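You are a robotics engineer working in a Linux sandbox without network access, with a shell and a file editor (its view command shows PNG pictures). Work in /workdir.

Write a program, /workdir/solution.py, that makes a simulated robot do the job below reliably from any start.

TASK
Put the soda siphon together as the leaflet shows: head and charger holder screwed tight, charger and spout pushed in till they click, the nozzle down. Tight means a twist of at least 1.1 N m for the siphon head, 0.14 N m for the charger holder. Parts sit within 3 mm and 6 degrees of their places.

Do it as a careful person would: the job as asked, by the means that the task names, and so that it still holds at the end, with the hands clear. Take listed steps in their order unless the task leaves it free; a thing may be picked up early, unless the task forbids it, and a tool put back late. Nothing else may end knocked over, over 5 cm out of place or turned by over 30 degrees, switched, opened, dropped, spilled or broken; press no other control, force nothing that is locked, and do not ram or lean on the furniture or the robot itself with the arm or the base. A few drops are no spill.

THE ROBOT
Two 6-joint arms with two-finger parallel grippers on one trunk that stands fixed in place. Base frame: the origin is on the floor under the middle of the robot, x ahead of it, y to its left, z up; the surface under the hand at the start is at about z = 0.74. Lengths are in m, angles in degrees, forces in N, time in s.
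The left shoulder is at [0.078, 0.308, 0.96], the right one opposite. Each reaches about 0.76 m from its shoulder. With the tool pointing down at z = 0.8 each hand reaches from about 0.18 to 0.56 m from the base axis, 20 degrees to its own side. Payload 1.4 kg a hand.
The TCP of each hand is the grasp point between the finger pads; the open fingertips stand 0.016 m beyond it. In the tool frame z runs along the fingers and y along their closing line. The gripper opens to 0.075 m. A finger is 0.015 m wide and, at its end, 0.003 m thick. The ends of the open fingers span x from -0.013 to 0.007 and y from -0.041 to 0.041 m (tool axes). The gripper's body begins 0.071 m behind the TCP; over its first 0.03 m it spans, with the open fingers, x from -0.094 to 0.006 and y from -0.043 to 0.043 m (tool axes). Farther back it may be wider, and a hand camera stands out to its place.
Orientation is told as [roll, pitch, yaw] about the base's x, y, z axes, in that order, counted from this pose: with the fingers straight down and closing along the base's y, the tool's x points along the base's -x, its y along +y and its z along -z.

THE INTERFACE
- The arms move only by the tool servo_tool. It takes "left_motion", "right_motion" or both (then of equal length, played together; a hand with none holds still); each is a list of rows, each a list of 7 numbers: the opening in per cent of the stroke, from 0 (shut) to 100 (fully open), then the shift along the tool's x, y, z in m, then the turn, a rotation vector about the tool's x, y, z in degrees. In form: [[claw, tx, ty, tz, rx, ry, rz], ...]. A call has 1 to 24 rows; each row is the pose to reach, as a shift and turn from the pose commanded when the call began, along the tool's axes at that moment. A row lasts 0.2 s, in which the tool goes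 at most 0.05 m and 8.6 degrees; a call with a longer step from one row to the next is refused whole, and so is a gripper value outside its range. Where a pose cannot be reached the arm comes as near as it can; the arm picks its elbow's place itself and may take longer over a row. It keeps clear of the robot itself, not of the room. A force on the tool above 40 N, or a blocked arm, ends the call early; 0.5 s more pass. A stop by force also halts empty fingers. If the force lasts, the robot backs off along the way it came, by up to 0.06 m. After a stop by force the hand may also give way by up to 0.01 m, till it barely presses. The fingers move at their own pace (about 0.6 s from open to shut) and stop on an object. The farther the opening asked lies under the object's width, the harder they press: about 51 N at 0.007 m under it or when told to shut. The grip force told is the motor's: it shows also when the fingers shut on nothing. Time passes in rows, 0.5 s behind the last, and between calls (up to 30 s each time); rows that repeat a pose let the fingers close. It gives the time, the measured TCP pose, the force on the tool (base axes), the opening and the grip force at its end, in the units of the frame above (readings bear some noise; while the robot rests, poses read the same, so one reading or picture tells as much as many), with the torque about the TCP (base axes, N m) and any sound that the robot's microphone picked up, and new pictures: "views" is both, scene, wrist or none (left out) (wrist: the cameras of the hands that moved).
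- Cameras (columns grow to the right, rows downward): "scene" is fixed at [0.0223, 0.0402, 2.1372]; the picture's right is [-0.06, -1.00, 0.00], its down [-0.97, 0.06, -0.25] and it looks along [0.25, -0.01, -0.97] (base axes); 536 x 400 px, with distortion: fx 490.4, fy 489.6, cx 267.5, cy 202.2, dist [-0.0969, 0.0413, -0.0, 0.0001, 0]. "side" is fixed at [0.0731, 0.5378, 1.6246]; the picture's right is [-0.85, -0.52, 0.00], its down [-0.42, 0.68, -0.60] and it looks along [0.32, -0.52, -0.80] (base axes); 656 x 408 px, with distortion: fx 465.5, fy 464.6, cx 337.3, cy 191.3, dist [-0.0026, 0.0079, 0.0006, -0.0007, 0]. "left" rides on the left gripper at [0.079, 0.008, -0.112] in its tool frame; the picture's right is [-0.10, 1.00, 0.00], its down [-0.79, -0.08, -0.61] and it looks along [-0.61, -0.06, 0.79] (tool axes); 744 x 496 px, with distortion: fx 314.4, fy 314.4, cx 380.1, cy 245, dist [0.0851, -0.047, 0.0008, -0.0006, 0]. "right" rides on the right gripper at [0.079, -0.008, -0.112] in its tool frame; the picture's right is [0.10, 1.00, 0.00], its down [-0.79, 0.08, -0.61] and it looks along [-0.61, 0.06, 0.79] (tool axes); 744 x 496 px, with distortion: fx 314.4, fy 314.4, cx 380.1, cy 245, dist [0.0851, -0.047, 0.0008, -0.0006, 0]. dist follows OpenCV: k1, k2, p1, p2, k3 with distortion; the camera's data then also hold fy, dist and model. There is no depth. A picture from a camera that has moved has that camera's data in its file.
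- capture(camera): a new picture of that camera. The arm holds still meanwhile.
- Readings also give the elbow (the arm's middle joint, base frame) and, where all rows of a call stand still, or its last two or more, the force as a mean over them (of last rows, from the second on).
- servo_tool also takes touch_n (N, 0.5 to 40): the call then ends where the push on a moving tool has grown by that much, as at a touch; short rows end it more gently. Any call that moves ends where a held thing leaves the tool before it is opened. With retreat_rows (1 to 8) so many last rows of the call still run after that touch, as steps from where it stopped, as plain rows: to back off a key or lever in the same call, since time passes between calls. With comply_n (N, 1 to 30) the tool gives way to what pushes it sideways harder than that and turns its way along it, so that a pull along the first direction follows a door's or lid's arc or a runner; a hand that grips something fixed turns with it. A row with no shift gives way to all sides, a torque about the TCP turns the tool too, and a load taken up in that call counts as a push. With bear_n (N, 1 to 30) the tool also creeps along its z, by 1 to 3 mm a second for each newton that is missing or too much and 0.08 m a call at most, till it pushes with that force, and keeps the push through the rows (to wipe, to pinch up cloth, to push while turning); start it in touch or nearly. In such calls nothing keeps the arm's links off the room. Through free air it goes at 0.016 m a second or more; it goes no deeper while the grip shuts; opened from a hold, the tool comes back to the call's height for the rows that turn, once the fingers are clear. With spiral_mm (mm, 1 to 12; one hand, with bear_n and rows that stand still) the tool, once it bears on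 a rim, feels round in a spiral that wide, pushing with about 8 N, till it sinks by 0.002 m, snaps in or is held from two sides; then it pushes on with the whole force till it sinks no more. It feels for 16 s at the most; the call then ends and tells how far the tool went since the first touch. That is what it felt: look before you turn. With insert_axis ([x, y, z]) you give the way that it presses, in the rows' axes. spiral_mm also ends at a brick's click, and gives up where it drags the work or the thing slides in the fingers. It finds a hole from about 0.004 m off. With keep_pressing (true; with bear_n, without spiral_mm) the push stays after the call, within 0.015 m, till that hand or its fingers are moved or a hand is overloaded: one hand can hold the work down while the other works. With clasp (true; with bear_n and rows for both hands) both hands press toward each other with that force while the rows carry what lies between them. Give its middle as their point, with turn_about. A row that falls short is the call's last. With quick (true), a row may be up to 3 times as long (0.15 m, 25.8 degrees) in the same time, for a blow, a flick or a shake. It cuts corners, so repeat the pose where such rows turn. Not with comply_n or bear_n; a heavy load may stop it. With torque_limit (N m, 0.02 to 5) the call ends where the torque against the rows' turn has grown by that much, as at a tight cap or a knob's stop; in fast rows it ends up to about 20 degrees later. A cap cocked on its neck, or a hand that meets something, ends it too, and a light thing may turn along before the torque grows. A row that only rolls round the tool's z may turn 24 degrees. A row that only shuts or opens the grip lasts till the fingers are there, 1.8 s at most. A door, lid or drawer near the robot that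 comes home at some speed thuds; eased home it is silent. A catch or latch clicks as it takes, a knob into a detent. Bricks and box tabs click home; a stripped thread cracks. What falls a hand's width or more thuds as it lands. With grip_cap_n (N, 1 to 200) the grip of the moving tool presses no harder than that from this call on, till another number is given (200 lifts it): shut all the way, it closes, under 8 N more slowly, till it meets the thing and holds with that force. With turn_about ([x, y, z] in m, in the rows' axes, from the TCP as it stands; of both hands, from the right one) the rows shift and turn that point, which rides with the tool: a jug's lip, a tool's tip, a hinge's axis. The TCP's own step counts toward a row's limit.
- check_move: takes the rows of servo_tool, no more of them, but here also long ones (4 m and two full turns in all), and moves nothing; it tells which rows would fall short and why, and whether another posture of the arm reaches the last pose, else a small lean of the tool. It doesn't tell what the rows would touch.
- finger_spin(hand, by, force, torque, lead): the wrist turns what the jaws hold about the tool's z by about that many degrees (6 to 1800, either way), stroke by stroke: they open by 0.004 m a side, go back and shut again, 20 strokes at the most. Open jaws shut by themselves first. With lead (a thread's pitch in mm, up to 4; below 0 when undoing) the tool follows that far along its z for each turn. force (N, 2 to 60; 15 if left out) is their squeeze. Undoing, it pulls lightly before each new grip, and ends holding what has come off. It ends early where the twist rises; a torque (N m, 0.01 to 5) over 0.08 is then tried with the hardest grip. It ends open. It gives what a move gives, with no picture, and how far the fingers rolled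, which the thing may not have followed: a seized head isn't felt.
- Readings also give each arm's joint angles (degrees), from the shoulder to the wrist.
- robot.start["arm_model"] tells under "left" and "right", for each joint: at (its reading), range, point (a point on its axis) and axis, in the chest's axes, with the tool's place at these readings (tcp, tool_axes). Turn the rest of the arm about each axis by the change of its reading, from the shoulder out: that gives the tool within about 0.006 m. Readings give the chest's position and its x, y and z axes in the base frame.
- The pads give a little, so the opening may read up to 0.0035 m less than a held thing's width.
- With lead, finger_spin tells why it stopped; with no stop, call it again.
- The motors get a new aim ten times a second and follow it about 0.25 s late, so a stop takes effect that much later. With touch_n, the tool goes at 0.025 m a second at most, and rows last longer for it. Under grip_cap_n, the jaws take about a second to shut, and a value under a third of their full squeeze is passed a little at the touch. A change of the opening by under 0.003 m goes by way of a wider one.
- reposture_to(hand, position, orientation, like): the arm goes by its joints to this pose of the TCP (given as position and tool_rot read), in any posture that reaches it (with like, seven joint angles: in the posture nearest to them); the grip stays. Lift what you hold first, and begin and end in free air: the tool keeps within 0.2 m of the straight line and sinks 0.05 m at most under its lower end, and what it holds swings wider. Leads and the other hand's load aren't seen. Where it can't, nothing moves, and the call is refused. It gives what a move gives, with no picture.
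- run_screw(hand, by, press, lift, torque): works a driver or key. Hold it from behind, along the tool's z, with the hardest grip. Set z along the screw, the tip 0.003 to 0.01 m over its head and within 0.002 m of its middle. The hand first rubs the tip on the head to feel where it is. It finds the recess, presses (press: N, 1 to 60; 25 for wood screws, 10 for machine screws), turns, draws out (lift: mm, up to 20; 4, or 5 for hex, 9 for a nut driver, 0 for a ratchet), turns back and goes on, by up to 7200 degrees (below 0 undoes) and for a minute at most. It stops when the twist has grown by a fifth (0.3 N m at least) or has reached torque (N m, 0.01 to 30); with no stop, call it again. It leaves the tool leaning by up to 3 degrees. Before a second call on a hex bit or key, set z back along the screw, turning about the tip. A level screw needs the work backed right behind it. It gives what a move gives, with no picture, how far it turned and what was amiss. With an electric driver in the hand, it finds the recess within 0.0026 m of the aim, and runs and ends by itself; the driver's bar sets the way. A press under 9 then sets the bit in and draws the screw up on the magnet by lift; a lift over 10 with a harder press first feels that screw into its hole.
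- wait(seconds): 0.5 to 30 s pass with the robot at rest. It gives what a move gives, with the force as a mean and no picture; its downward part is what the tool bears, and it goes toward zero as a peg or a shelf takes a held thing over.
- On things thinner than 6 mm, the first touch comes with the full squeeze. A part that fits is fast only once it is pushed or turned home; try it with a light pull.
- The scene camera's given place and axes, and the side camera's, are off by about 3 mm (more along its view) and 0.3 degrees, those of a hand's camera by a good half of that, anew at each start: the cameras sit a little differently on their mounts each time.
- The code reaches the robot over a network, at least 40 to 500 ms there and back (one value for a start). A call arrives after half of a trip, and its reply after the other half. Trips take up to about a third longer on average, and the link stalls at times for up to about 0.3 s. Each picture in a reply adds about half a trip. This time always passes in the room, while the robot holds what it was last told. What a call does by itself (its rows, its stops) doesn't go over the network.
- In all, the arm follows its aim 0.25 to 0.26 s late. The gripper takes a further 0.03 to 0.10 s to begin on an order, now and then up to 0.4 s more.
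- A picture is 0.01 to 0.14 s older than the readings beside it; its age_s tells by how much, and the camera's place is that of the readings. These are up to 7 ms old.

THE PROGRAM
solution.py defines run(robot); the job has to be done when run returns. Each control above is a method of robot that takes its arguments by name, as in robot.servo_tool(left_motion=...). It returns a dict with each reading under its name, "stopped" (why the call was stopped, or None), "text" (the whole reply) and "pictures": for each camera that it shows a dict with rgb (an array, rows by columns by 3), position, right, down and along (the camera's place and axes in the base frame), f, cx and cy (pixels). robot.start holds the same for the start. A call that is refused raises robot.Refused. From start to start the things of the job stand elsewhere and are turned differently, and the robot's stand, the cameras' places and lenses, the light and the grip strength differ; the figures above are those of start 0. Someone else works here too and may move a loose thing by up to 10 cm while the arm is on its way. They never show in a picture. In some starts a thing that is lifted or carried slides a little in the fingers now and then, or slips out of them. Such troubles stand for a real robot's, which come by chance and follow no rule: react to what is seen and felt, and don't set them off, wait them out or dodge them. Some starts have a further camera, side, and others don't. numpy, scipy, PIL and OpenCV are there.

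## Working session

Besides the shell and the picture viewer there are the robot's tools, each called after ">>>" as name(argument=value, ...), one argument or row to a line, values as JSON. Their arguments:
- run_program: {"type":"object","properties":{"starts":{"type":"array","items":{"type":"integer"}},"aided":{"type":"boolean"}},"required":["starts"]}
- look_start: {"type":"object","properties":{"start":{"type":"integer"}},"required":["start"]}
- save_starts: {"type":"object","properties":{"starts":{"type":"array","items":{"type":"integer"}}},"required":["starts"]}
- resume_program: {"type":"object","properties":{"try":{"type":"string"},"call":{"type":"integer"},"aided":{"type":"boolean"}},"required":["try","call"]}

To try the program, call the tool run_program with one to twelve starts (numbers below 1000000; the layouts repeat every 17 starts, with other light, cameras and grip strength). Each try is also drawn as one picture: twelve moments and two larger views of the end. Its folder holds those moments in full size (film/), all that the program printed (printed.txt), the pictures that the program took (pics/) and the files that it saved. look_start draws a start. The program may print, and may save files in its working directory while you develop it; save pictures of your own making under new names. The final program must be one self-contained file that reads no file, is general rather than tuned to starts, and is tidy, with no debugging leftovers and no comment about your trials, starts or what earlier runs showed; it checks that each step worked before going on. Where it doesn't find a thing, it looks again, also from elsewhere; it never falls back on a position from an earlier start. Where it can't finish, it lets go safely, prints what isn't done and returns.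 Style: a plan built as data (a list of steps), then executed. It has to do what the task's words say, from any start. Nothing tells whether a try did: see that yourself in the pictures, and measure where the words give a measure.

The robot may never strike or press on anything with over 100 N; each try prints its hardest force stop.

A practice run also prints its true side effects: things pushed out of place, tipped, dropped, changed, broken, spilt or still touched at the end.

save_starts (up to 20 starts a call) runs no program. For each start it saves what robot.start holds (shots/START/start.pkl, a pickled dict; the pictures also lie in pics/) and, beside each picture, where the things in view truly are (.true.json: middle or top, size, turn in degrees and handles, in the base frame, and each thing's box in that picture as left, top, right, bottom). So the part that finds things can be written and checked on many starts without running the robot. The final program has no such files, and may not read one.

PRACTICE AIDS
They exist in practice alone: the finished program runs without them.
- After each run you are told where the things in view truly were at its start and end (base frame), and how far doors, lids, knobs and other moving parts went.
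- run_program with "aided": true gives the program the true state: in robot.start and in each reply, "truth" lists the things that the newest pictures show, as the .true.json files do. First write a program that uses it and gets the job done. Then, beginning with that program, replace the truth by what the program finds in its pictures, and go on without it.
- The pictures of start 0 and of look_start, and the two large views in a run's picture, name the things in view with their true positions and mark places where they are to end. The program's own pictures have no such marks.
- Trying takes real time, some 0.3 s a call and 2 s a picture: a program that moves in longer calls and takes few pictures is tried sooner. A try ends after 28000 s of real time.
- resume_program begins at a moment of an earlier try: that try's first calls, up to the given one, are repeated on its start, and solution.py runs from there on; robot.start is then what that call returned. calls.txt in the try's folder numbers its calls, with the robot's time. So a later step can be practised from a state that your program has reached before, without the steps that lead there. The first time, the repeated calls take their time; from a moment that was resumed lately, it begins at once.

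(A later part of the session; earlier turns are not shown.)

```bash
cd /workdir; ls; wc -l src/*.py; cat src/h_motion.py
```

```text
an1.py
an10.py
an11.py
an12.py
an13.py
an2.py
an20.py
an21.py
an22.py
an3.py
an4.py
an5.py
an6.py
an7.py
an8.py
an9.py
ba.py
bak
boxfit.py
dev.py
drop.py
dv.py
e.py
e1.py
e2.py
e3.py
e4.py
e5.py
ed.py
explib.py
g.txt
kin.py
lib.py
lint.py
main_a.py
main_b.py
mk.sh
o1.txt
o2.txt
p1.py
p2.py
p3.py
p4.py
p5.py
p6.py
p7.py
p8.py
p9.py
pics
pk.py
poses.pkl
r1.pkl
r2.pkl
runs
s100a.png
s100b.png
s100c.png
sheet2.py
shots
show.sh
slides.py
solution.py
src
start0
surveys
t1.py
t10.py
t11.py
t12.py
t13.py
t14.py
t15.py
t16.py
t17.py
t18.py
t19.py
t2.py
t20.py
t21.py
t22.py
t23.py
t24.py
t25.py
t26.py
t27.py
t28.py
t29.py
t3.py
t30.py
t31.py
t32.py
t33.py
t34.py
t35.py
t36.py
t37.py
t4.py
t40.py
t41.py
t42.py
t43.py
t44.py
t45.py
t46.py
t47.py
t48.py
t49.py
t5.py
t50.py
t51.py
t52.py
t53.py
t54.py
t55.py
t56.py
t57.py
t58.py
t59.py
t6.py
t60.py
t61.py
t62.py
t63.py
t64.py
t65.py
t66.py
t67.py
t68.py
t69.py
t7.py
t70.py
t71.py
t72.py
t8.py
t9.py
truth.py
v
v.png
vblack.png
vgold.png
vt.py
x1.py
x10.py
x2.py
x3.py
x4.py
x5.py
x6.py
x7.py
x8.py
x9.py
   333 src/a_geom.py
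    66 src/b_shapes.py
    84 src/c_arm.py
   189 src/d_belief.py
   290 src/e_vision.py
   326 src/f_find.py
   144 src/g_space.py
   237 src/h_motion.py
   405 src/i_plan.py
   573 src/j_job.py
    47 src/k_main.py
  2694 total


# ---------------------------------------------------------------- moving

STROKE = 0.075
STIFFNESS = np.array([80, 80, 80, 10, 10, 10])
FRICTION = np.radians([0.32, 1.1, 0.66, 0.76, 0.58, 0.6])


class Trouble(Exception):
    """A step did not go as planned."""


class Drive:
    """The command of an arm's joints. They stick: a moving joint trails its command by middle +- band."""

    def __init__(self, q):
        self.command, self.known = q, True
        self.trail = np.c_[np.zeros(6), FRICTION]
        self.P = np.tile(np.diag(np.radians([0.25, 0.1]) ** 2), (6, 1, 1))
        self.heading = np.zeros(6)

    def edge(self, heading):
        return self.trail[:, 0] + heading * self.trail[:, 1]

    def lead(self, q, change):
        """How far the command must run ahead for the joints to go on from q by this change."""
        heading, lag = np.sign(change), self.command - q
        edge = self.edge(heading)
        taken_up = (heading == self.heading) & ((lag - edge) * heading > -0.5 * self.trail[:, 1])
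        known = np.where(taken_up | ((lag - edge) * heading > 0), lag, edge - heading * np.radians(0.1))
        lead = edge + (known - edge) * np.exp(-np.abs(change) / np.radians(2))
        return np.where(np.abs(change) > np.radians(0.02), lead, lag)

    def learn(self, before, goal, q):
        """Takes in where the joints came to rest after a move in free air."""
        moved = np.minimum((q - before) * np.sign(goal - before), np.abs(goal - before)) > np.radians(0.15)
        lag = self.command - q
        self.heading = np.where(moved, np.sign(q - before), self.heading)
        if not self.known:
            self.command = q + np.where(moved, self.edge(self.heading), np.clip(lag, self.edge(-1), self.edge(1)))
            self.known = True
            self.P[:, 0, 0] += np.radians(0.25) ** 2
            return
        self.P += np.diag(np.radians([0.045, 0.008]) ** 2) * min(1 + effort(before, q), 30)
        H = np.c_[np.ones(6), self.heading] * moved[:, None]
        PH = rotate(self.P, H)
        gain = PH / (dot(H, PH) + np.radians(0.17) ** 2)[:, None]
        self.trail += gain * np.clip(lag - self.edge(self.heading), -0.025, 0.025)[:, None]
        self.trail[:, 1] = np.clip(self.trail[:, 1], 0.65 * FRICTION, 1.35 * FRICTION)
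        self.P -= gain[:, :, None] * PH[:, None, :]

    def lose(self, q):
        """The robot has changed the command by itself."""
        self.command, self.known, self.heading = q + self.trail[:, 0], False, np.zeros(6)


class Rig:
    """The robot with what is known of it, and its moves in true poses."""

    def __init__(self, robot):
        self.robot = robot
        self.chains = {side: Chain(robot.start, side) for side in SIDES}
        self.belief, self.widths = Belief(self.chains), {}
        self.eyes = Eyes(self.belief, self.widths, {})
        self.claw = {side: 100.0 for side in SIDES}
        self.grips, self.missing, self.wound = {}, {}, collections.Counter()
        self.heard, self.spot, self.steady = "", None, None
        self.read(robot.start)
        self.drives = {side: Drive(self.belief.q[side]) for side in SIDES}

    def read(self, reply):
        self.reply = reply
        for side in SIDES:
            self.belief.moved(side, self.chains[side].read(reply))
            self.widths[side] = reply[side + "_width"]

    def call(self, name, **arguments):
        try:
            reply = getattr(self.robot, name)(**arguments)
        except self.robot.Refused as refusal:
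            raise Trouble(f"the robot refused a call ({refusal})") from None
        self.heard += str(reply.get("heard") or "")
        if "clock" in reply:
            self.read(reply)
        return reply

    def lose(self, name):
        """A thing has to be looked for, near where it last was. What it bears is expected to be on it still."""
        belief = self.belief
        borne = [other for other in belief.stack(name) if other != name and belief.root(name) == name]
        self.missing[name] = belief.pose(name), {other: (belief.local[other], belief.parent[other]) for other in borne}
        for other in (name, *borne):
            belief.forget(other)
            self.eyes.misses[other] = 0

    def feel_grips(self):
        """Fingers that have shut all the way have lost what they held."""
        for side in [side for side in self.grips if self.widths[side] < 2.5 * MM]:
            name = self.belief.load(side)
            del self.grips[side]
            if name:
                self.lose(name)
            raise Trouble(f"the {name or 'siphon'} has slipped out of the fingers")

    def picture(self, side):
        return self.call("capture", camera=side)["pictures"][side]

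    def commands(self, side, path, pace):
        """Joint commands, one to a row, that take the arm along a path of postures in spite of its sticking."""
        chain, drive = self.chains[side], copy.copy(self.drives[side])
        last, rows = self.belief.q[side], []
        for corner in path:
            change = corner - last
            dense = chain.frames(last + np.linspace(0, 1, 9)[:, None] * change)[0]
            steps = twist_to(dense[:-1], dense[1:])
            size = 8 * max(norm(steps[:, :3]).max() / 0.04, np.degrees(norm(steps[:, 3:]).max()) / 7)
            count = int(max(size, effort(last, corner) / 8) / pace) + 1
            part = last + np.arange(1, count + 1)[:, None] / count * change + drive.lead(last, change)
            first = twist_to(*chain.frames(np.array([drive.command, part[0]]))[0])
            if norm(first[:3]) > 0.047 or np.degrees(norm(first[3:])) > 8.1:
                rows += list(np.linspace(drive.command, part[0], 4)[1:-1])
            rows += list(part)
            last, drive.command, drive.heading = corner, part[-1], np.sign(change)
        return np.array(rows)

    def rows(self, side, commands):
        now, *poses = self.chains[side].frames(np.vstack([self.drives[side].command, commands]))[0]
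        steps = inverse(now) @ np.array(poses)
        return np.c_[np.full(len(steps), self.claw[side]), origin(steps), np.degrees(rot_log(axes(steps)))].tolist()

    def play(self, commands, **options):
        """Sends equally many commands to one arm or both; False if the call fell short."""
        for i in range(0, len(next(iter(commands.values()))), 24):
            motions = {side + "_motion": self.rows(side, rows[i:i + 24]) for side, rows in commands.items()}
            reply = self.call("servo_tool", **motions, **options)
            done = not reply["stopped"] and "out of reach" not in reply["text"]
            for side, rows in commands.items():
                self.drives[side].command = rows[i:i + 24][-1]
                for row in re.findall(side + r" hand out of reach\D*(\d+)", reply["text"]):
                    self.belief.barred.append((side, self.belief.q | {side: rows[min(i + int(row), len(rows) - 1)]}))
                if not done:
                    self.drives[side].lose(self.belief.q[side])
            self.feel_grips()
            if not done:
                return False
        return True

    def follow(self, side, path, pace=0.8, free=True, rest=2, **options):
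        """Runs along a path of postures. In free air the joints' lag is learnt from the readings."""
        path = np.vstack([self.belief.q[side], path])
        commands = self.commands(side, path[1:], pace)
        done = self.play({side: np.vstack([commands] + [commands[-1]] * rest)}, **options)
        if done and free and rest:
            self.drives[side].learn(*path[-2:], self.belief.q[side])
        return done

    def strain(self, side, force=(0, 0, 0), at=(0, 0, 0), torque=(0, 0, 0)):
        """What the command needs in addition for the hand to exert a force at a point of the room, and a torque."""
        q = self.belief.q[side]
        J = self.chains[side].jacobian(q + self.belief.joint_errors(side, q))[1]
        return np.r_[force, torque + np.cross(at - origin(self.belief.pose(side)), force)] @ J / STIFFNESS

    def ramp(self, goals, rest=2):
        """Changes the commands of one arm or both evenly."""
        count = max(int(effort(self.drives[side].command, goal) / 2) + 1 for side, goal in goals.items())
        share = np.minimum(np.arange(1, count + rest + 1) / count, 1)[:, None]
        return self.play({side: self.drives[side].command * (1 - share) + goal * share for side, goal in goals.items()})

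    def relax(self, *sides):
        """The arms cease to press."""
        self.ramp({side: self.belief.q[side] + self.drives[side].trail[:, 0] for side in sides})
        for side in sides:
            self.drives[side].heading = np.zeros(6)

    def miss(self, side, goal, point=(0, 0, 0)):
        """How far a point of the tool is from where it would be at the goal, and the tool's turn, in mm and degrees."""
        now = self.belief.pose(side)
        return (apply(now, point) - apply(goal, point)) / MM, np.degrees(norm(twist_to(now, goal)[3:]))

    def line(self, side, goal, step=0.03):
        """Postures on the straight way of the tool to a pose."""
        now = self.belief.pose(side)
        twist = twist_to(now, goal)
        count = int(max(norm(twist[:3]) / step, np.degrees(norm(twist[3:])) / 15)) + 1
        path, room = self.belief.posture(side, nudged(now, twist * np.arange(1, count + 1)[:, None] / count))
        if room.min() < -1.5:
            raise Trouble(f"the {side} hand cannot reach its goal")
        return path

    def go(self, side, goal, pace=0.5, **options):
        """Straight to a pose."""
        return self.follow(side, self.line(side, goal), pace, **options)

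    def trim(self, side, goal, mm, point=(0, 0, 0), loose=Z, tries=6):
        """Small moves until a point of the tool is within mm of its place, or within 2.5 mm along loose.
        Shoulder and elbow can only jump, so the wrist does the finest part. It ends where the hand meets something."""
        for _ in range(tries):
            if norm(np.array(self.reply[side + "_force"])) > 16:
                self.relax(side)
                break
            off, angle = self.miss(side, goal, point)
            across = np.eye(3) - np.outer(loose, loose)
            if abs(off @ loose) > 2.5 or angle > 1.5:
                self.go(side, goal, 0.15)
                continue
            if norm(across @ off) < mm:
                return True
            q = self.belief.q[side]
            T, J = self.chains[side].jacobian(q)
            reach = across @ (carry(rotate(axes(T), point)) @ J)[:3, 3:5]
            change = np.linalg.solve(reach.T @ reach + 0.03 ** 2 * np.eye(2), -reach.T @ off * MM)
            if np.degrees(norm(change)) > 1.2:
                self.go(side, goal, 0.15)
                continue
            change[norm(reach.T) * np.abs(change) < 0.4 * mm * MM] = 0
            self.follow(side, q + np.r_[0, 0, 0, change, 0], 0.3)
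        return False

    def travel(self, side, goal):
        """Through free air to a posture."""
        for _ in range(3):
            width = max(self.widths[side], self.claw[side] / 100 * STROKE)
            path = route(Room(self.belief, self.widths, side, width), self.belief.q[side], goal)
            if path is None:
                break
            for i, corner in enumerate(path, 1):
                if not self.follow(side, corner, rest=2 * (i == len(path))):
                    break
            else:
                return
        raise Trouble(f"the {side} arm finds no free way")

    def grip(self, side, width):
        """Sets the opening; 0 shuts the fingers on what is between them."""
        self.claw[side] = float(np.clip(width / STROKE * 100, 0, 100))
        return self.play({side: np.array([self.drives[side].command] * 2)})
```

```bash
cd /workdir; cat t72.py; cat mk.sh; cat x10.py; cat src/k_main.py; ls runs | tail -20
```

```text
from t70 import *
import re
K=collections.Counter()
def rule(ch,T,q,m,kw,rep):
    if rep['stopped'] or 'out of reach' in rep['text'] or 'commanded' in rep['text']:
        if ch.side=='left':
            for l in rep['text'].split('\n'):
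                if re.search('stopped|reach|commanded',l): K[re.sub(r'[-\d.]+','#',l)[:260]]+=1
        if m or BOTH: return ch.frames(q)[0]
    return T
for d in sorted(glob.glob('runs/03[78]_*')+glob.glob('runs/040_*')):
    line=d[5:].ljust(13); ends=[pload(f'{d}/state{i}.pkl')[1] for i in range(1,16) if os.path.exists(f'{d}/state{i}.pkl')]
    for side in SIDES:
        BOTH=True; o=integrate(d[5:],side,rule)
        line+=' '.join(f"{np.abs([x for x in o if x[0]<=e][-1][2]).max():.0f}" for e in ends)+' | '
    print(line,flush=True)
for k,v in K.most_common(): print(v,k)
#!/bin/bash
# mk.sh [resume state] [extra file]: development build
cd /workdir
{ echo 'import os; os.environ["OMP_NUM_THREADS"]="1"; os.environ["OPENBLAS_NUM_THREADS"]="1"'; cat src/[a-y]_*.py | sed 's/^        if support > enough:/        self.note(view, match)\n&/'; cat dev.py pk.py; echo "RESUME = '${1:+/workdir/runs/$1}'"; [ -n "$2" ] && cat $2; } > solution.py
python3 -c "import ast;ast.parse(open('solution.py').read())"


def drop_spout(rig):
    rig.lose("spout")
    rig.missing["spout"] = (pose(origin(rig.belief.pose("leaflet")) - 0.18 * X), {})
    rig.belief.local["block"] = rig.belief.local["block"] @ seat(-19, 0, 0)


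def flip_spout(rig):
    L('   SPOUT', rig.belief.pose("spout")[:3] * 100, origin(rig.belief.pose("block")) * 1000)
    rig.belief.local["spout"] = rig.belief.local["spout"] @ pose(R=turn(X, 180))


PLAN[9:] = [("", drop_spout), ("", flip_spout), PLAN[9], ("", inspect, "bottle", "spout")]


PLAN = [
    ("look over the table", survey),
    ("stand the foot in the middle", place_foot),
    ("set the bottle in the foot", fit, "bottle"),
    ("put the sleeve in the neck", fit, "sleeve"),
    ("put the riser tube in", fit, "tube"),
    ("lay the gasket on the tube", fit, "gasket"),
    ("set the head on the bottle", fit, "head"),
    ("screw the head tight", screw, "head"),
    ("turn the siphon toward the hands", swivel),
    ("push the spout in", fit, "spout"),
    ("push the charger in", fit, "charger"),
    ("set the holder over the charger", fit, "holder"),
    ("screw the holder tight", screw, "holder"),
    ("see that all is in its place", inspect, "bottle", "spout", "holder"),
    ("take the hands away", stand_clear),
]
TRIES = 10


def attempt(rig, action, arguments):
    """Tries a step until it works, halfway afresh with empty hands; False if it does not."""
    for count in range(TRIES):
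        rig.belief.leeway = min(count, 5) * MM
        try:
            if count == TRIES // 2:
                tidy_up(rig)
                stand_clear(rig)
            tidy_up(rig, arguments)
            action(rig, *arguments)
            return True
        except Exception as trouble:
            print(f"Trouble: {trouble}.")
    return False


def run(robot):
    rig = Rig(robot)
    for number, (_, action, *arguments) in enumerate(PLAN):
        if not attempt(rig, action, arguments):
            rig.missing.clear()
            attempt(rig, stand_clear, ())
            print("Not done:", "; ".join(step[0] for step in PLAN[number:]))
            return
    print("The siphon is put together.")
038_start95
038_start97
038_start98
038_start99
039_start100
039_start101
039_start102
039_start103
039_start104
039_start105
039_start106
039_start107
039_start108
039_start109
039_start110
039_start111
040_start100
040_start219
040_start236
042_start100
```

```bash
cd /workdir; sed -n 1,300p src/j_job.py
```

```text
# ---------------------------------------------------------------- looking round

SURVEY = [(0.25, 0.32, 0, 0), (0.38, 0.33, 12, 0), (0.38, 0.17, 15, 30), (0.26, 0.13, 0, 10)]
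RESTLESS = spread((0.25, 0.25, 0.02), (0.02, 0.02, 0.1))
PUSHED = spread((2.5, 2.5, 0.1), (0.1, 0.1, 2))
SLIPPED = spread(0.6, (1, 2.2, 1))


def park(rig, side):
    """A hand goes out of the way, unless it holds the siphon."""
    goal = rig.belief.posture(side, PARKED[side])[0]
    if (side not in rig.grips or rig.belief.load(side)) and effort(rig.belief.q[side], goal) > 8:
        rig.travel(side, goal)


def survey(rig):
    """Both hands photograph the table in turn."""
    belief, shots = rig.belief, []
    for side in sorted(SIDES, key=lambda s: -abs(belief.pose(s)[1, 3])):
        park(rig, side)
    for side in SIDES:
        for x, y, tilt, yaw in SURVEY:
            tool = pose((x, y * OUTWARD[side], 0.99), tool_turns([tilt], [-yaw * OUTWARD[side]])[0])
            rig.travel(side, belief.posture(side, tool)[0])
            shots.append(Shot(rig.eyes, side, rig.picture(side)))
        park(rig, side)
    read_survey(rig.eyes, shots)
    middle = pose(origin(belief.pose("leaflet")) - 0.18 * X)
    rig.missing = {name: (middle, {}) for name in MARKS if name not in belief.local}


def look(rig, side, *sought):
    """Takes a picture and brings the belief up to date. Tells of each thing whether it is seen, or None if unsure."""
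    belief = rig.belief
    view = rig.eyes.view(side, rig.picture(side))
    for thing in belief.things():
        if belief.parent[thing] is None and thing != "leaflet":
            belief.loosen(thing, RESTLESS)
    rig.eyes.track_fingers(view)
    return rig.eyes.track_all(view, sought)


def shows(rig, name, sides):
    """Whether a closer look shows a thing where it is believed to be. The spout's nozzle is seen from the side."""
    belief = rig.belief
    for side in sides:
        T = belief.pose(name)
        doubt = np.outer(T[:3, 2], T[:3, 2]) * (3 * MM) ** 2 if name == "spout" else None
        q = viewpoint(rig, side, apply(T, SHAPES[name].centre)[None], doubt, belief.stack(name))
        if q is not None:
            rig.travel(side, q)
            if look(rig, side, name)[name]:
                return True
    return False


def confirmed(rig, name, sides):
    """Keeps a thing that was just found only if a closer look shows it."""
    if not shows(rig, name, sides):
        rig.belief.forget(name)
    return name in rig.belief.local


def on_its_seat(rig, name, last):
    """Whether a lost part that was last over its seat now sits there."""
    belief, part = rig.belief, PARTS.get(name)
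    if part is None or part.base not in belief.local or belief.root(part.base) != "foot":
        return False
    off = inverse(belief.pose(part.base) @ part.seat) @ last
    if norm(cross(origin(off), np.array(part.way))) > 0.03:
        return False
    belief.put(name, part.seat @ spins(yaw_of(off)), spread((1, 1, 3), (2, 2, 8)), part.base)
    return confirmed(rig, name, [side for side in (WORKER, HELPER) if side not in rig.grips])


def search(rig, name, last):
    """Looks for a thing on the table from one place after another, first where it last was."""
    belief, shots = rig.belief, []
    hold(rig, None)
    for side in SIDES:
        rise(rig, side)
        rig.claw[side] = rig.claw[side] if side in rig.grips else 100.0
    middle = origin(belief.pose("leaflet")) - 0.18 * X
    places = [middle + (x, y, 0) for x in (-0.1, 0.08) for y in np.arange(-0.3, 0.31, 0.12)]
    nearest_first = lambda point: sorted(SIDES, key=lambda s: 0.3 * (s in rig.grips) - point[1] * OUTWARD[s])
    for place in [np.r_[last[:2], TABLE]] + sorted(places, key=lambda p: norm(p - last)):
        points = place + np.array(box((-0.04, 0.04), (-0.04, 0.04), (0.02,)))
        side = nearest_first(place)[0]
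        park(rig, OTHER[side])
        q = viewpoint(rig, side, points, distances=(0.33, 0.4), tilts=(8, 22, 35))
        if q is not None:
            rig.travel(side, q)
            shots.append(Shot(rig.eyes, side, rig.picture(side)))
            rig.eyes.track_all(shots[-1].recall(rig.eyes), ["block"])
            if len(shots) > 1 and find_in_shots(rig.eyes, shots[:-4:-1], name):
                if confirmed(rig, name, nearest_first(origin(belief.pose(name)))):
                    return True
                shots = []
    return False


def find_all(rig):
    """Finds what is lost, and what has not shown where it should."""
    belief = rig.belief
    for name in [name for name in belief.things() if belief.parent[name] is None]:
        if all(rig.eyes.misses[other] > 1 for other in belief.stack(name)[:2]):
            rig.lose(name)
    for name in (name for name in MARKS if name in rig.missing):
        last, borne = rig.missing[name]
        if not (on_its_seat(rig, name, last) or search(rig, name, apply(last, SHAPES[name].centre))):
            raise Trouble(f"the {name} is nowhere to be seen")
        del rig.missing[name]
        for other, (local, parent) in borne.items():
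            belief.local[name] = belief.local[name] @ spins(yaw_of(last) - yaw_of(belief.pose(name)))
            belief.put(other, local, spread(0.7, (1, 1, 8)), parent)


def rise(rig, side):
    """A low hand goes straight up, as far as there is room."""
    hand, room = rig.belief.pose(side), Room(rig.belief, rig.widths, side)
    goals = rig.belief.eased(side, shifted(hand, np.arange(0.03, 0.97 - hand[2, 3], 0.03)[:, None] * Z))
    if len(goals):
        free = np.isfinite(np.cumsum(rate(room, goals[:, None])))
        if free.any():
            rig.go(side, goals[free][-1])


# ---------------------------------------------------------------- taking and putting

def over_table(tool, width):
    """The tool's pose, raised where the fingertips would touch the table."""
    tips = np.array(box((-6, 5.5), (-width / 2 / MM - 2.3, width / 2 / MM + 2.3), (16,))) * MM
    return shifted(tool, max(TABLE + 0.5 * MM - apply(tool, tips)[:, 2].min(), 0) * Z)


def grasp(rig, side, name, grip, taken):
    """Brings the open hand to a part, watching it, and shuts the fingers on it."""
    belief, planned = rig.belief, rig.belief.pose(name)
    unspun = lambda T: T @ spins(yaw_of(inverse(T) @ planned) * PARTS[name].round)
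    tool = lambda back: withdrawn(over_table(unspun(belief.pose(name)) @ taken, grip.opening()), back)
    rig.claw[side] = grip.opening() / STROKE * 100
    rig.travel(side, belief.posture(side, belief.eased(side, tool(STAND_OFF)))[0])
    belief.loosen(belief.root(name), PUSHED)
    for back, pace in ((0.012, 0.35), (0, 0.2)):
        expected, seen = origin(tool(0)), look(rig, side, name)
        unsure = not any(seen[other] for other in belief.stack(name))
        if seen[name] is False or (unsure and back and belief.leeway < 3 * MM):
            back_off(rig, side)
            if belief.parent[name] is None:
                rig.lose(name)
            raise Trouble(f"the {name} is not where it was")
        if norm(origin(tool(0)) - expected) > 0.02:
            raise Trouble(f"the {name} has moved")
        rig.go(side, belief.eased(side, tool(back)) if back else tool(0), pace)
    rig.trim(side, tool(0), 1.2, tries=3)
    if norm(rig.miss(side, tool(0))[0]) > 6:
        back_off(rig, side)
        raise Trouble(f"the hand does not get to the {name}")
    rig.grip(side, 0)
    if not -5 < rig.widths[side] / MM - grip.width < 3.5:
        let_go(rig, side, grip.opening())
        if belief.parent[name] is None:
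            rig.lose(name)
        raise Trouble(f"the fingers did not close on the {name}")
    rig.grips[side] = grip


def back_off(rig, side):
    hand = rig.belief.pose(side)
    for goal in (rig.belief.eased(side, withdrawn(hand, 0.04)), shifted(hand, 0.04 * Z)):
        if rig.belief.posture(side, goal)[1] > 0:
            return rig.go(side, goal, 0.3)


def let_go(rig, side, width):
    rig.grips.pop(side, None)
    rig.grip(side, width)
    back_off(rig, side)


def hold(rig, grip):
    """The helping hand steadies the siphon with this grip; with None it lets go."""
    belief = rig.belief
    if rig.grips.get(HELPER) is grip or belief.load(HELPER):
        return
    if HELPER in rig.grips:
        let_go(rig, HELPER, rig.grips[HELPER].opening())
    if grip:
        park(rig, WORKER)
        cost, taken = choose_hold(rig, grip)
        if not np.isfinite(cost):
            raise Trouble("the helping hand cannot get at the siphon")
        grasp(rig, HELPER, "bottle", grip, taken)
        rig.steady = belief.q[HELPER]
    belief.loosen("foot", PUSHED)
    belief.loosen("bottle", spread((0.5, 0.5, 0.1), 0.7))
    look(rig, HELPER)


def take(rig, name, choice):
    """Lifts a part, or draws it off its base."""
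    belief, part, side, grip = rig.belief, PARTS[name], choice.side, choice.grip
    if not np.isfinite(choice.cost):
        raise Trouble(f"no hand can take the {name} to its place")
    park(rig, OTHER[side])
    belief.local[name] = belief.local[name] @ choice.spin
    grasp(rig, side, name, grip, choice.grasp)
    out = -rotate(axes(belief.pose(name)), part.way) * (part.entry * MM + HOVER) if belief.parent[name] else LIFT * Z
    middle = apply(choice.grasp, grip.middle())
    belief.attach(name, side)
    belief.loosen(name, spread((0.7, 3, 0.5), (2, 1, 2)), middle)
    belief.tie(name, side, middle, (0, 0, 0), [1], 0.3)
    rig.go(side, shifted(belief.pose(side), out), pace=0.3)
    check_hold(rig, side)


def may_have_slid(rig, side, cov=SLIPPED):
    belief, name = rig.belief, rig.belief.load(side)
    belief.loosen(name, cov, apply(inverse(belief.local[name]), rig.grips[side].middle()))


def check_hold(rig, side):
    """Sees how the part lies in the fingers now."""
    may_have_slid(rig, side)
    look(rig, side, rig.belief.load(side))


def rate_held(rig, side, goals, entry):
    name = rig.belief.load(side)
    return rate_placings(rig, side, name, rig.grips[side], inverse(rig.belief.local[name])[None], goals, entry)[0]


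def hover(rig, side, frame, seats, entry):
    """Carries a held part to just before the best of its seats; returns the tool's pose by the way left to go."""
    belief, name = rig.belief, rig.belief.load(side)
    cost = rate_held(rig, side, belief.pose(frame) @ seats, entry)
    if not np.isfinite(cost.min()):
        raise Trouble(f"the {name} cannot be put down as it is held")
    chosen = seats[cost.argmin()]
    out = -np.array(PARTS[name].way) if entry else axes(chosen).T @ Z
    tool = lambda left: belief.pose(frame) @ chosen @ pose(out * left * MM) @ inverse(belief.local[name])
    hovers = np.array([tool(entry + HOVER / MM + more) for more in (20, 10, 0)])
    cost = rate(Room(belief, rig.widths, side), hovers[:, None]) + (0, 2, 4)
    rig.travel(side, belief.posture(side, hovers[cost.argmin() if np.isfinite(cost.min()) else -1])[0])
    if frame:
        belief.loosen(belief.root(frame), PUSHED)
    check_hold(rig, side)
    return tool


def set_down(rig, side, goals):
    """Lowers a held part till it stands, and lets it go."""
    belief, name = rig.belief, rig.belief.load(side)
    tool = hover(rig, side, None, goals, 0)
    rig.trim(side, tool(22), 1.5, origin(belief.local[name]), tries=2)
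    rig.go(side, tool(4), pace=0.3)
    rig.go(side, tool(-1), pace=0.15, free=False)
    belief.attach(name, None)
    let_go(rig, side, (rig.grips[side].width + 12) * MM)
    belief.loosen(name, spread(2, 3))
    if goals[0][2, 2] > 0.99:
        belief.tie(name, None, (0, 0, 0), origin(goals[0]), [2], 0.1, (Z, Z), 0.1)
    if look(rig, side, name)[name] is False:
        rig.lose(name)
        raise Trouble(f"the {name} did not stay where it was put")


def move(rig, name, goals):
    """Puts a part elsewhere on the table."""
    choice = choose(rig, name, goals)
    take(rig, name, choice)
    set_down(rig, choice.side, goals)


# ---------------------------------------------------------------- fitting

def doubt_across(belief, name):
    """The covariance of a part's leading end against its base, across its way and in the room's axes."""
    part = PARTS[name]
    way = rotate(axes(part.seat), part.way)
    across = axes(belief.pose(part.base)) @ (np.eye(3) - np.outer(way, way))
    return across @ belief.doubt(name, part.base) @ across.T


def widest_doubt(belief, name):
    return np.sqrt(np.linalg.eigvalsh(doubt_across(belief, name))[-1])


def watch(rig, side, name, later):
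    """A free hand goes where its camera shows best how a part meets its base."""
    belief = rig.belief
    if side in rig.grips:
        return
    points = np.array([origin(belief.pose(name)), apply(belief.pose(name), SHAPES[name].centre)])
    doubt = doubt_across(belief, name)
    q = viewpoint(rig, side, points, doubt * (3 * MM) ** 2 / np.trace(doubt), belief.stack(PARTS[name].base), later)
    if q is not None:
        rig.claw[side] = 100.0
```

```bash
cd /workdir; sed -n 300,573p src/j_job.py
```

```text
        rig.claw[side] = 100.0
        rig.travel(side, q)
        look(rig, side, name)


def astray(rig, side, name):
    """Both hands look at a held part and its base; True if the siphon should show but does not.
    Unless the other hand sees the part, it may have slid in the fingers."""
    mark = "bottle" if "bottle" in rig.belief.stack("foot") else "foot"
    across = look(rig, OTHER[side], name, mark)
    unsure = [] if across[name] else [name]
    if unsure:
        may_have_slid(rig, side)
    seen = (across[mark], look(rig, side, mark, *unsure)[mark])
    return False in seen and True not in seen


def line_up(rig, side, name, tool):
    """Moves and looks until it is sure where the part's leading end is before its seat."""
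    belief, part, other = rig.belief, PARTS[name], OTHER[side]
    later = belief.posture(side, np.array([tool(part.entry), tool(part.entry / 2), tool(0)]))[0]
    sure = (0.35 + part.play / 3.5) * MM
    watch(rig, other, name, later)
    for slack in (1, 1.3, 1.7, 2.5, 3):
        rig.go(side, tool(part.entry + 5), pace=0.2)
        if astray(rig, side, name):
            raise Trouble(f"the {part.base} is not where it was")
        if widest_doubt(belief, name) > slack * sure:
            watch(rig, other, name, later)
        elif norm(rig.miss(side, tool(part.entry + 5), origin(belief.local[name]))[0]) < 4 * slack:
            return
    raise Trouble(f"the {name} does not line up with its place")


def push(rig, side, name, goal, slack=6):
    """Leads a held part along its way to within some mm of a goal. On a rim it feels round for the way in."""
    belief = rig.belief
    way, share = rotate(axes(belief.pose(name)), PARTS[name].way), np.r_[1:25, 0] / 24
    spiral = rotate(turn(way, 1080 * share), unit(cross(way, X - Y + Z))) * share[:, None]
    spirals = [belief.posture(side, shifted(goal, spiral * mm * MM))[0] for mm in (4, 7)]
    for path in (rig.line(side, goal, 0.004), *spirals):
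        rig.follow(side, path, free=False)
        if rig.miss(side, goal, origin(belief.local[name]))[0] @ way > -slack or "snap" in rig.heard:
            return
    if not PARTS[name].snaps:
        raise Trouble(f"the {name} does not go in")
    rig.go(side, goal, 0.2, free=False)


def enter(rig, side, name, tool):
    """Leads the part home past its rims, seeing on the way that it does go in."""
    belief, part = rig.belief, PARTS[name]
    way = rotate(axes(belief.pose(name)), part.way)
    for rim in (part.entry, *part.rims):
        left = max(rim - 8, part.over)
        rig.trim(side, tool(rim + 4), max(part.play / 4, 0.55), origin(belief.local[name]), way)
        push(rig, side, name, tool(left))
        if "snap" not in rig.heard and rim == part.entry:
            may_have_slid(rig, side, SLIPPED / 2)
            if astray(rig, side, name) or widest_doubt(belief, name) > max(part.play, 2.5) * MM:
                raise Trouble(f"the {name} is not seen going in")
            off = apply(inverse(belief.pose(part.base) @ part.seat), origin(belief.pose(name))) / MM
            if -off @ part.way > left + 6 + part.snaps or norm(cross(off, np.array(part.way))) > part.play + 2.5:
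                raise Trouble(f"the {name} misses its place")
    if not part.snaps and left > part.over:
        push(rig, side, name, tool(part.over), 6 + np.clip(1.5 * part.over, 0, 6))


def press_home(rig, side, name):
    """Pushes harder and harder until the part clicks, while the other hand pushes back."""
    belief, other = rig.belief, OTHER[side]
    way, at = rotate(axes(belief.pose(name)), PARTS[name].way), origin(belief.pose(name))
    slack = {hand: rig.drives[hand].command for hand in SIDES}
    for force in np.arange(3, 19, 3)[:, None] * way:
        clicked = "snap" in rig.heard
        back = rig.strain(other, -force, at) + rig.strain(other, force * Z, origin(belief.pose("bottle")))
        if not rig.ramp({side: slack[side] + rig.strain(side, force, at), other: slack[other] + back}) or clicked:
            break
    rig.ramp({side: belief.q[side] + rig.drives[side].trail[:, 0], other: slack[other]})
    if "snap" not in rig.heard:
        raise Trouble(f"the {name} does not click")


def settle(belief, name, rows=(0, 1, 2), sunk=0.0):
    """The part is known to sit on its base, so many mm down its thread."""
    part, way = PARTS[name], np.array(PARTS[name].way) * MM
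    mouth = -part.entry * way
    belief.tie(name, part.base, mouth, apply(part.seat, mouth + sunk * way), list(rows), 0.7, (Z, Z), 1.0)


def insert(rig, side, name):
    """Puts a held part on its base, and sees that it sits there."""
    belief, part = rig.belief, PARTS[name]
    tool = hover(rig, side, part.base, part.seats(), part.entry)
    try:
        line_up(rig, side, name, tool)
        rig.heard = ""
        enter(rig, side, name, tool)
        if part.snaps:
            press_home(rig, side, name)
    except Trouble:
        if belief.load(side):
            rig.go(side, tool(part.entry + HOVER / MM), pace=0.2)
            belief.loosen("foot", PUSHED)
            if astray(rig, side, name):
                rig.lose("foot")
        raise
    belief.attach(name, part.base)
    let_go(rig, side, (rig.grips[side].width + 12) * MM)
    belief.local[name] = belief.local[name] @ pose(np.array(part.way) * max(part.over, 0) * 0.7 * MM)
    belief.loosen(name, spread((1.5, 1.5, 2 + part.over / 3), 2), -np.array(part.way) * part.entry * MM)
    if not part.snaps:
        if not any([look(rig, hand, name)[name] for hand in (side, OTHER[side])]):
            rig.lose(name)
        if not seated(belief, name):
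            raise Trouble(f"the {name} does not sit in its place")
    settle(belief, name)
    rig.wound[name] = 0


# ---------------------------------------------------------------- screwing

def wind(rig, name, thread, degrees):
    """Turns a gripped part clockwise along its thread by so many degrees, or until it is tight and the twist
    rises no more. Returns how far it went before it began to bind, and the greatest twist."""
    belief, drive, sense = rig.belief, rig.drives[WORKER], np.sign(degrees)
    hand, axis = belief.pose(WORKER), pose(origin(belief.pose(name)))

    def postures(angles):
        screw = pose(-np.outer(2 + sense * thread.pitch * angles / 360, Z) * MM, turn(Z, -sense * angles))
        return belief.posture(WORKER, axis @ screw @ inverse(axis) @ hand)[0]

    aim, went, careful, borne, twists = 0.0, 0.0, 0, 0.0, [0.0]
    while aim < abs(degrees) and max(twists) < (thread.enough if twists[-1] < max(twists) else thread.aim):
        last, aim = aim, min(aim + (thread.step if careful else 50), abs(degrees))
        if careful:
            more, borne = max(twists[-1], 0) - borne, max(twists[-1], 0)
            step = np.diff(postures(np.array([last, aim])), axis=0)[0] + rig.strain(WORKER, torque=-sense * more * Z)
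            done = rig.ramp({WORKER: drive.command + step})
        else:
            done, borne = rig.follow(WORKER, postures(np.linspace(last, aim, 6)[1:]), 0.6, free=False,
                                     torque_limit=thread.snug + 0.04), 0.0
        if "out of reach" in rig.reply["text"]:
            degrees = 0
        turned = (40 - sense * np.degrees(angle_about(Z, hand[:3, 1], belief.pose(WORKER)[:3, 1]))) % 360 - 40
        twists.append(sense * (rig.reply[WORKER + "_ft_torque"][2] - sense * drive.trail[5, 1] * STIFFNESS[5]))
        careful = 3 if not done or twists[-1] > thread.snug else max(careful - 1, 0)
        aim = aim if done else max(turned, last + 1)
        went = turned if max(twists[:-1]) < 0.5 else went
    return sense * went, max(twists)


def stroke(rig, name, thread, wanted):
    """Takes hold of a part on its thread, turns it and lets go; returns the greatest twist."""
    belief = rig.belief
    hold(rig, thread.hold)
    taken, degrees = choose_stroke(rig, name, thread.grip, wanted)
    grasp(rig, WORKER, name, thread.grip, taken)
    turned, twist = wind(rig, name, thread, degrees)
    rig.wound[name] += turned
    rig.relax(WORKER)
    sunk = min(thread.pitch * turned / 360, max(off_seat(belief, name)[0] + thread.travel, 0))
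    belief.local[name] = belief.local[name] @ seat(0, 0, -sunk, -turned)
    belief.loosen(name, spread((0.3, 0.3, 0.7), (0.5, 0.5, 4 + 6 * twist)))
    belief.loosen("foot", PUSHED)
    belief.loosen("bottle", spread((0.5, 0.5, 0.1), (twist, twist, 0)))
    settle(belief, name, (0, 1))
    let_go(rig, WORKER, thread.grip.opening())
    look(rig, WORKER, name)
    return twist


# ---------------------------------------------------------------- the steps

def place_foot(rig):
    """Clears a spot that both hands reach well, and stands the foot on it."""
    belief = rig.belief
    rig.spot, in_the_way = choose_spot(belief)
    for name in in_the_way:
        move(rig, name, free_place(rig, name))
    if norm(rig.spot - origin(belief.pose("foot"))) > 0.008:
        move(rig, "foot", pose(rig.spot) @ SPINS)
    if norm(rig.spot - origin(belief.pose("foot"))) > 0.012:
        raise Trouble("the foot is not on its spot")


def fit(rig, name):
    """Brings a part to its seat, by way of another place on the table if no one grasp will do."""
    belief, part = rig.belief, PARTS[name]
    sides = (WORKER,) if part.hold else SIDES
    seats = lambda: belief.pose(part.base) @ part.seats()
    best = lambda: choose(rig, name, seats(), part.entry, sides)
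    if belief.stack("foot") == ["foot"] and norm(rig.spot - origin(belief.pose("foot"))) > 0.025:
        tidy_up(rig)
        place_foot(rig)
    if belief.parent[name] in SIDES and not np.isfinite(rate_held(rig, belief.parent[name], seats(), part.entry).min()):
        set_down(rig, belief.parent[name], free_place(rig, name, sides))
    if belief.parent[name] not in SIDES:
        if seated(belief, name) and not part.snaps:
            return
        hold(rig, part.hold)
        if (choice := best()).cost > 25 and part.hold:
            hold(rig, None)
            choice = best()
        for _ in range(3):
            if choice.cost > 25 + 5 * belief.leeway / MM:
                move(rig, name, free_place(rig, name, sides))
                choice = best()
        take(rig, name, choice)
    hold(rig, part.hold)
    insert(rig, belief.parent[name], name)


def screw(rig, name):
    """Turns a part, stroke by stroke, until it is tight. If it binds before it can be down, it is turned back."""
    thread = THREADS[name]
    if rig.belief.parent[name] != PARTS[name].base:
        fit(rig, name)
    for _ in range(30):
        twist = stroke(rig, name, thread, 360)
        if twist >= thread.enough:
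            break
        if twist > 0.6:
            hold(rig, None)
    else:
        raise Trouble(f"the {name} does not get tight")
    if rig.wound[name] / 360 * thread.pitch < 0.75 * thread.travel:
        for _ in range(8):
            if rig.wound[name] > -30:
                stroke(rig, name, thread, -60 - rig.wound[name])
        raise Trouble(f"the {name} binds before it is down")
    rig.belief.loosen(name, spread((0, 0, 2), 0))
    settle(rig.belief, name, sunk=thread.travel)


def swivel(rig):
    """Turns the whole siphon until its lever points to the helping hand, which then can hold it by the collar."""
    belief = rig.belief
    hold(rig, None)
    park(rig, HELPER)
    along = (belief.pose("bottle") @ choose_hold(rig, COLLAR, without=["head"])[1])[:3, 2]
    yaw = np.clip(np.degrees(np.arctan2(along[0], -along[1])), -55, -25)
    for _ in range(4):
        by = (yaw_of(belief.pose("head")) - yaw + 180) % 360 - 180
        if abs(by) < 7:
            return
        stroke(rig, "head", dataclasses.replace(THREADS["head"], pitch=0, hold=None), by)
    raise Trouble("the siphon does not turn")


def stand_clear(rig):
    hold(rig, None)
    for side in SIDES:
        park(rig, side)


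def inspect(rig, *names):
    """With the hands off the siphon, sees that its outer parts are still in their places."""
    stand_clear(rig)
    for name in names:
        if rig.belief.parent[name] != PARTS[name].base or not shows(rig, name, (WORKER, HELPER)):
            raise Trouble(f"the {name} is not seen in its place")


def tidy_up(rig, keep=()):
    """After a mishap: what is lost is looked for, and the hands give up what the step does not need."""
    belief = rig.belief
    if WORKER in rig.grips and not belief.load(WORKER):
        rig.relax(WORKER)
        let_go(rig, WORKER, rig.grips[WORKER].opening())
    find_all(rig)
    for side in SIDES:
        if belief.load(side) and belief.load(side) not in keep:
            set_down(rig, side, free_place(rig, belief.load(side)))
```

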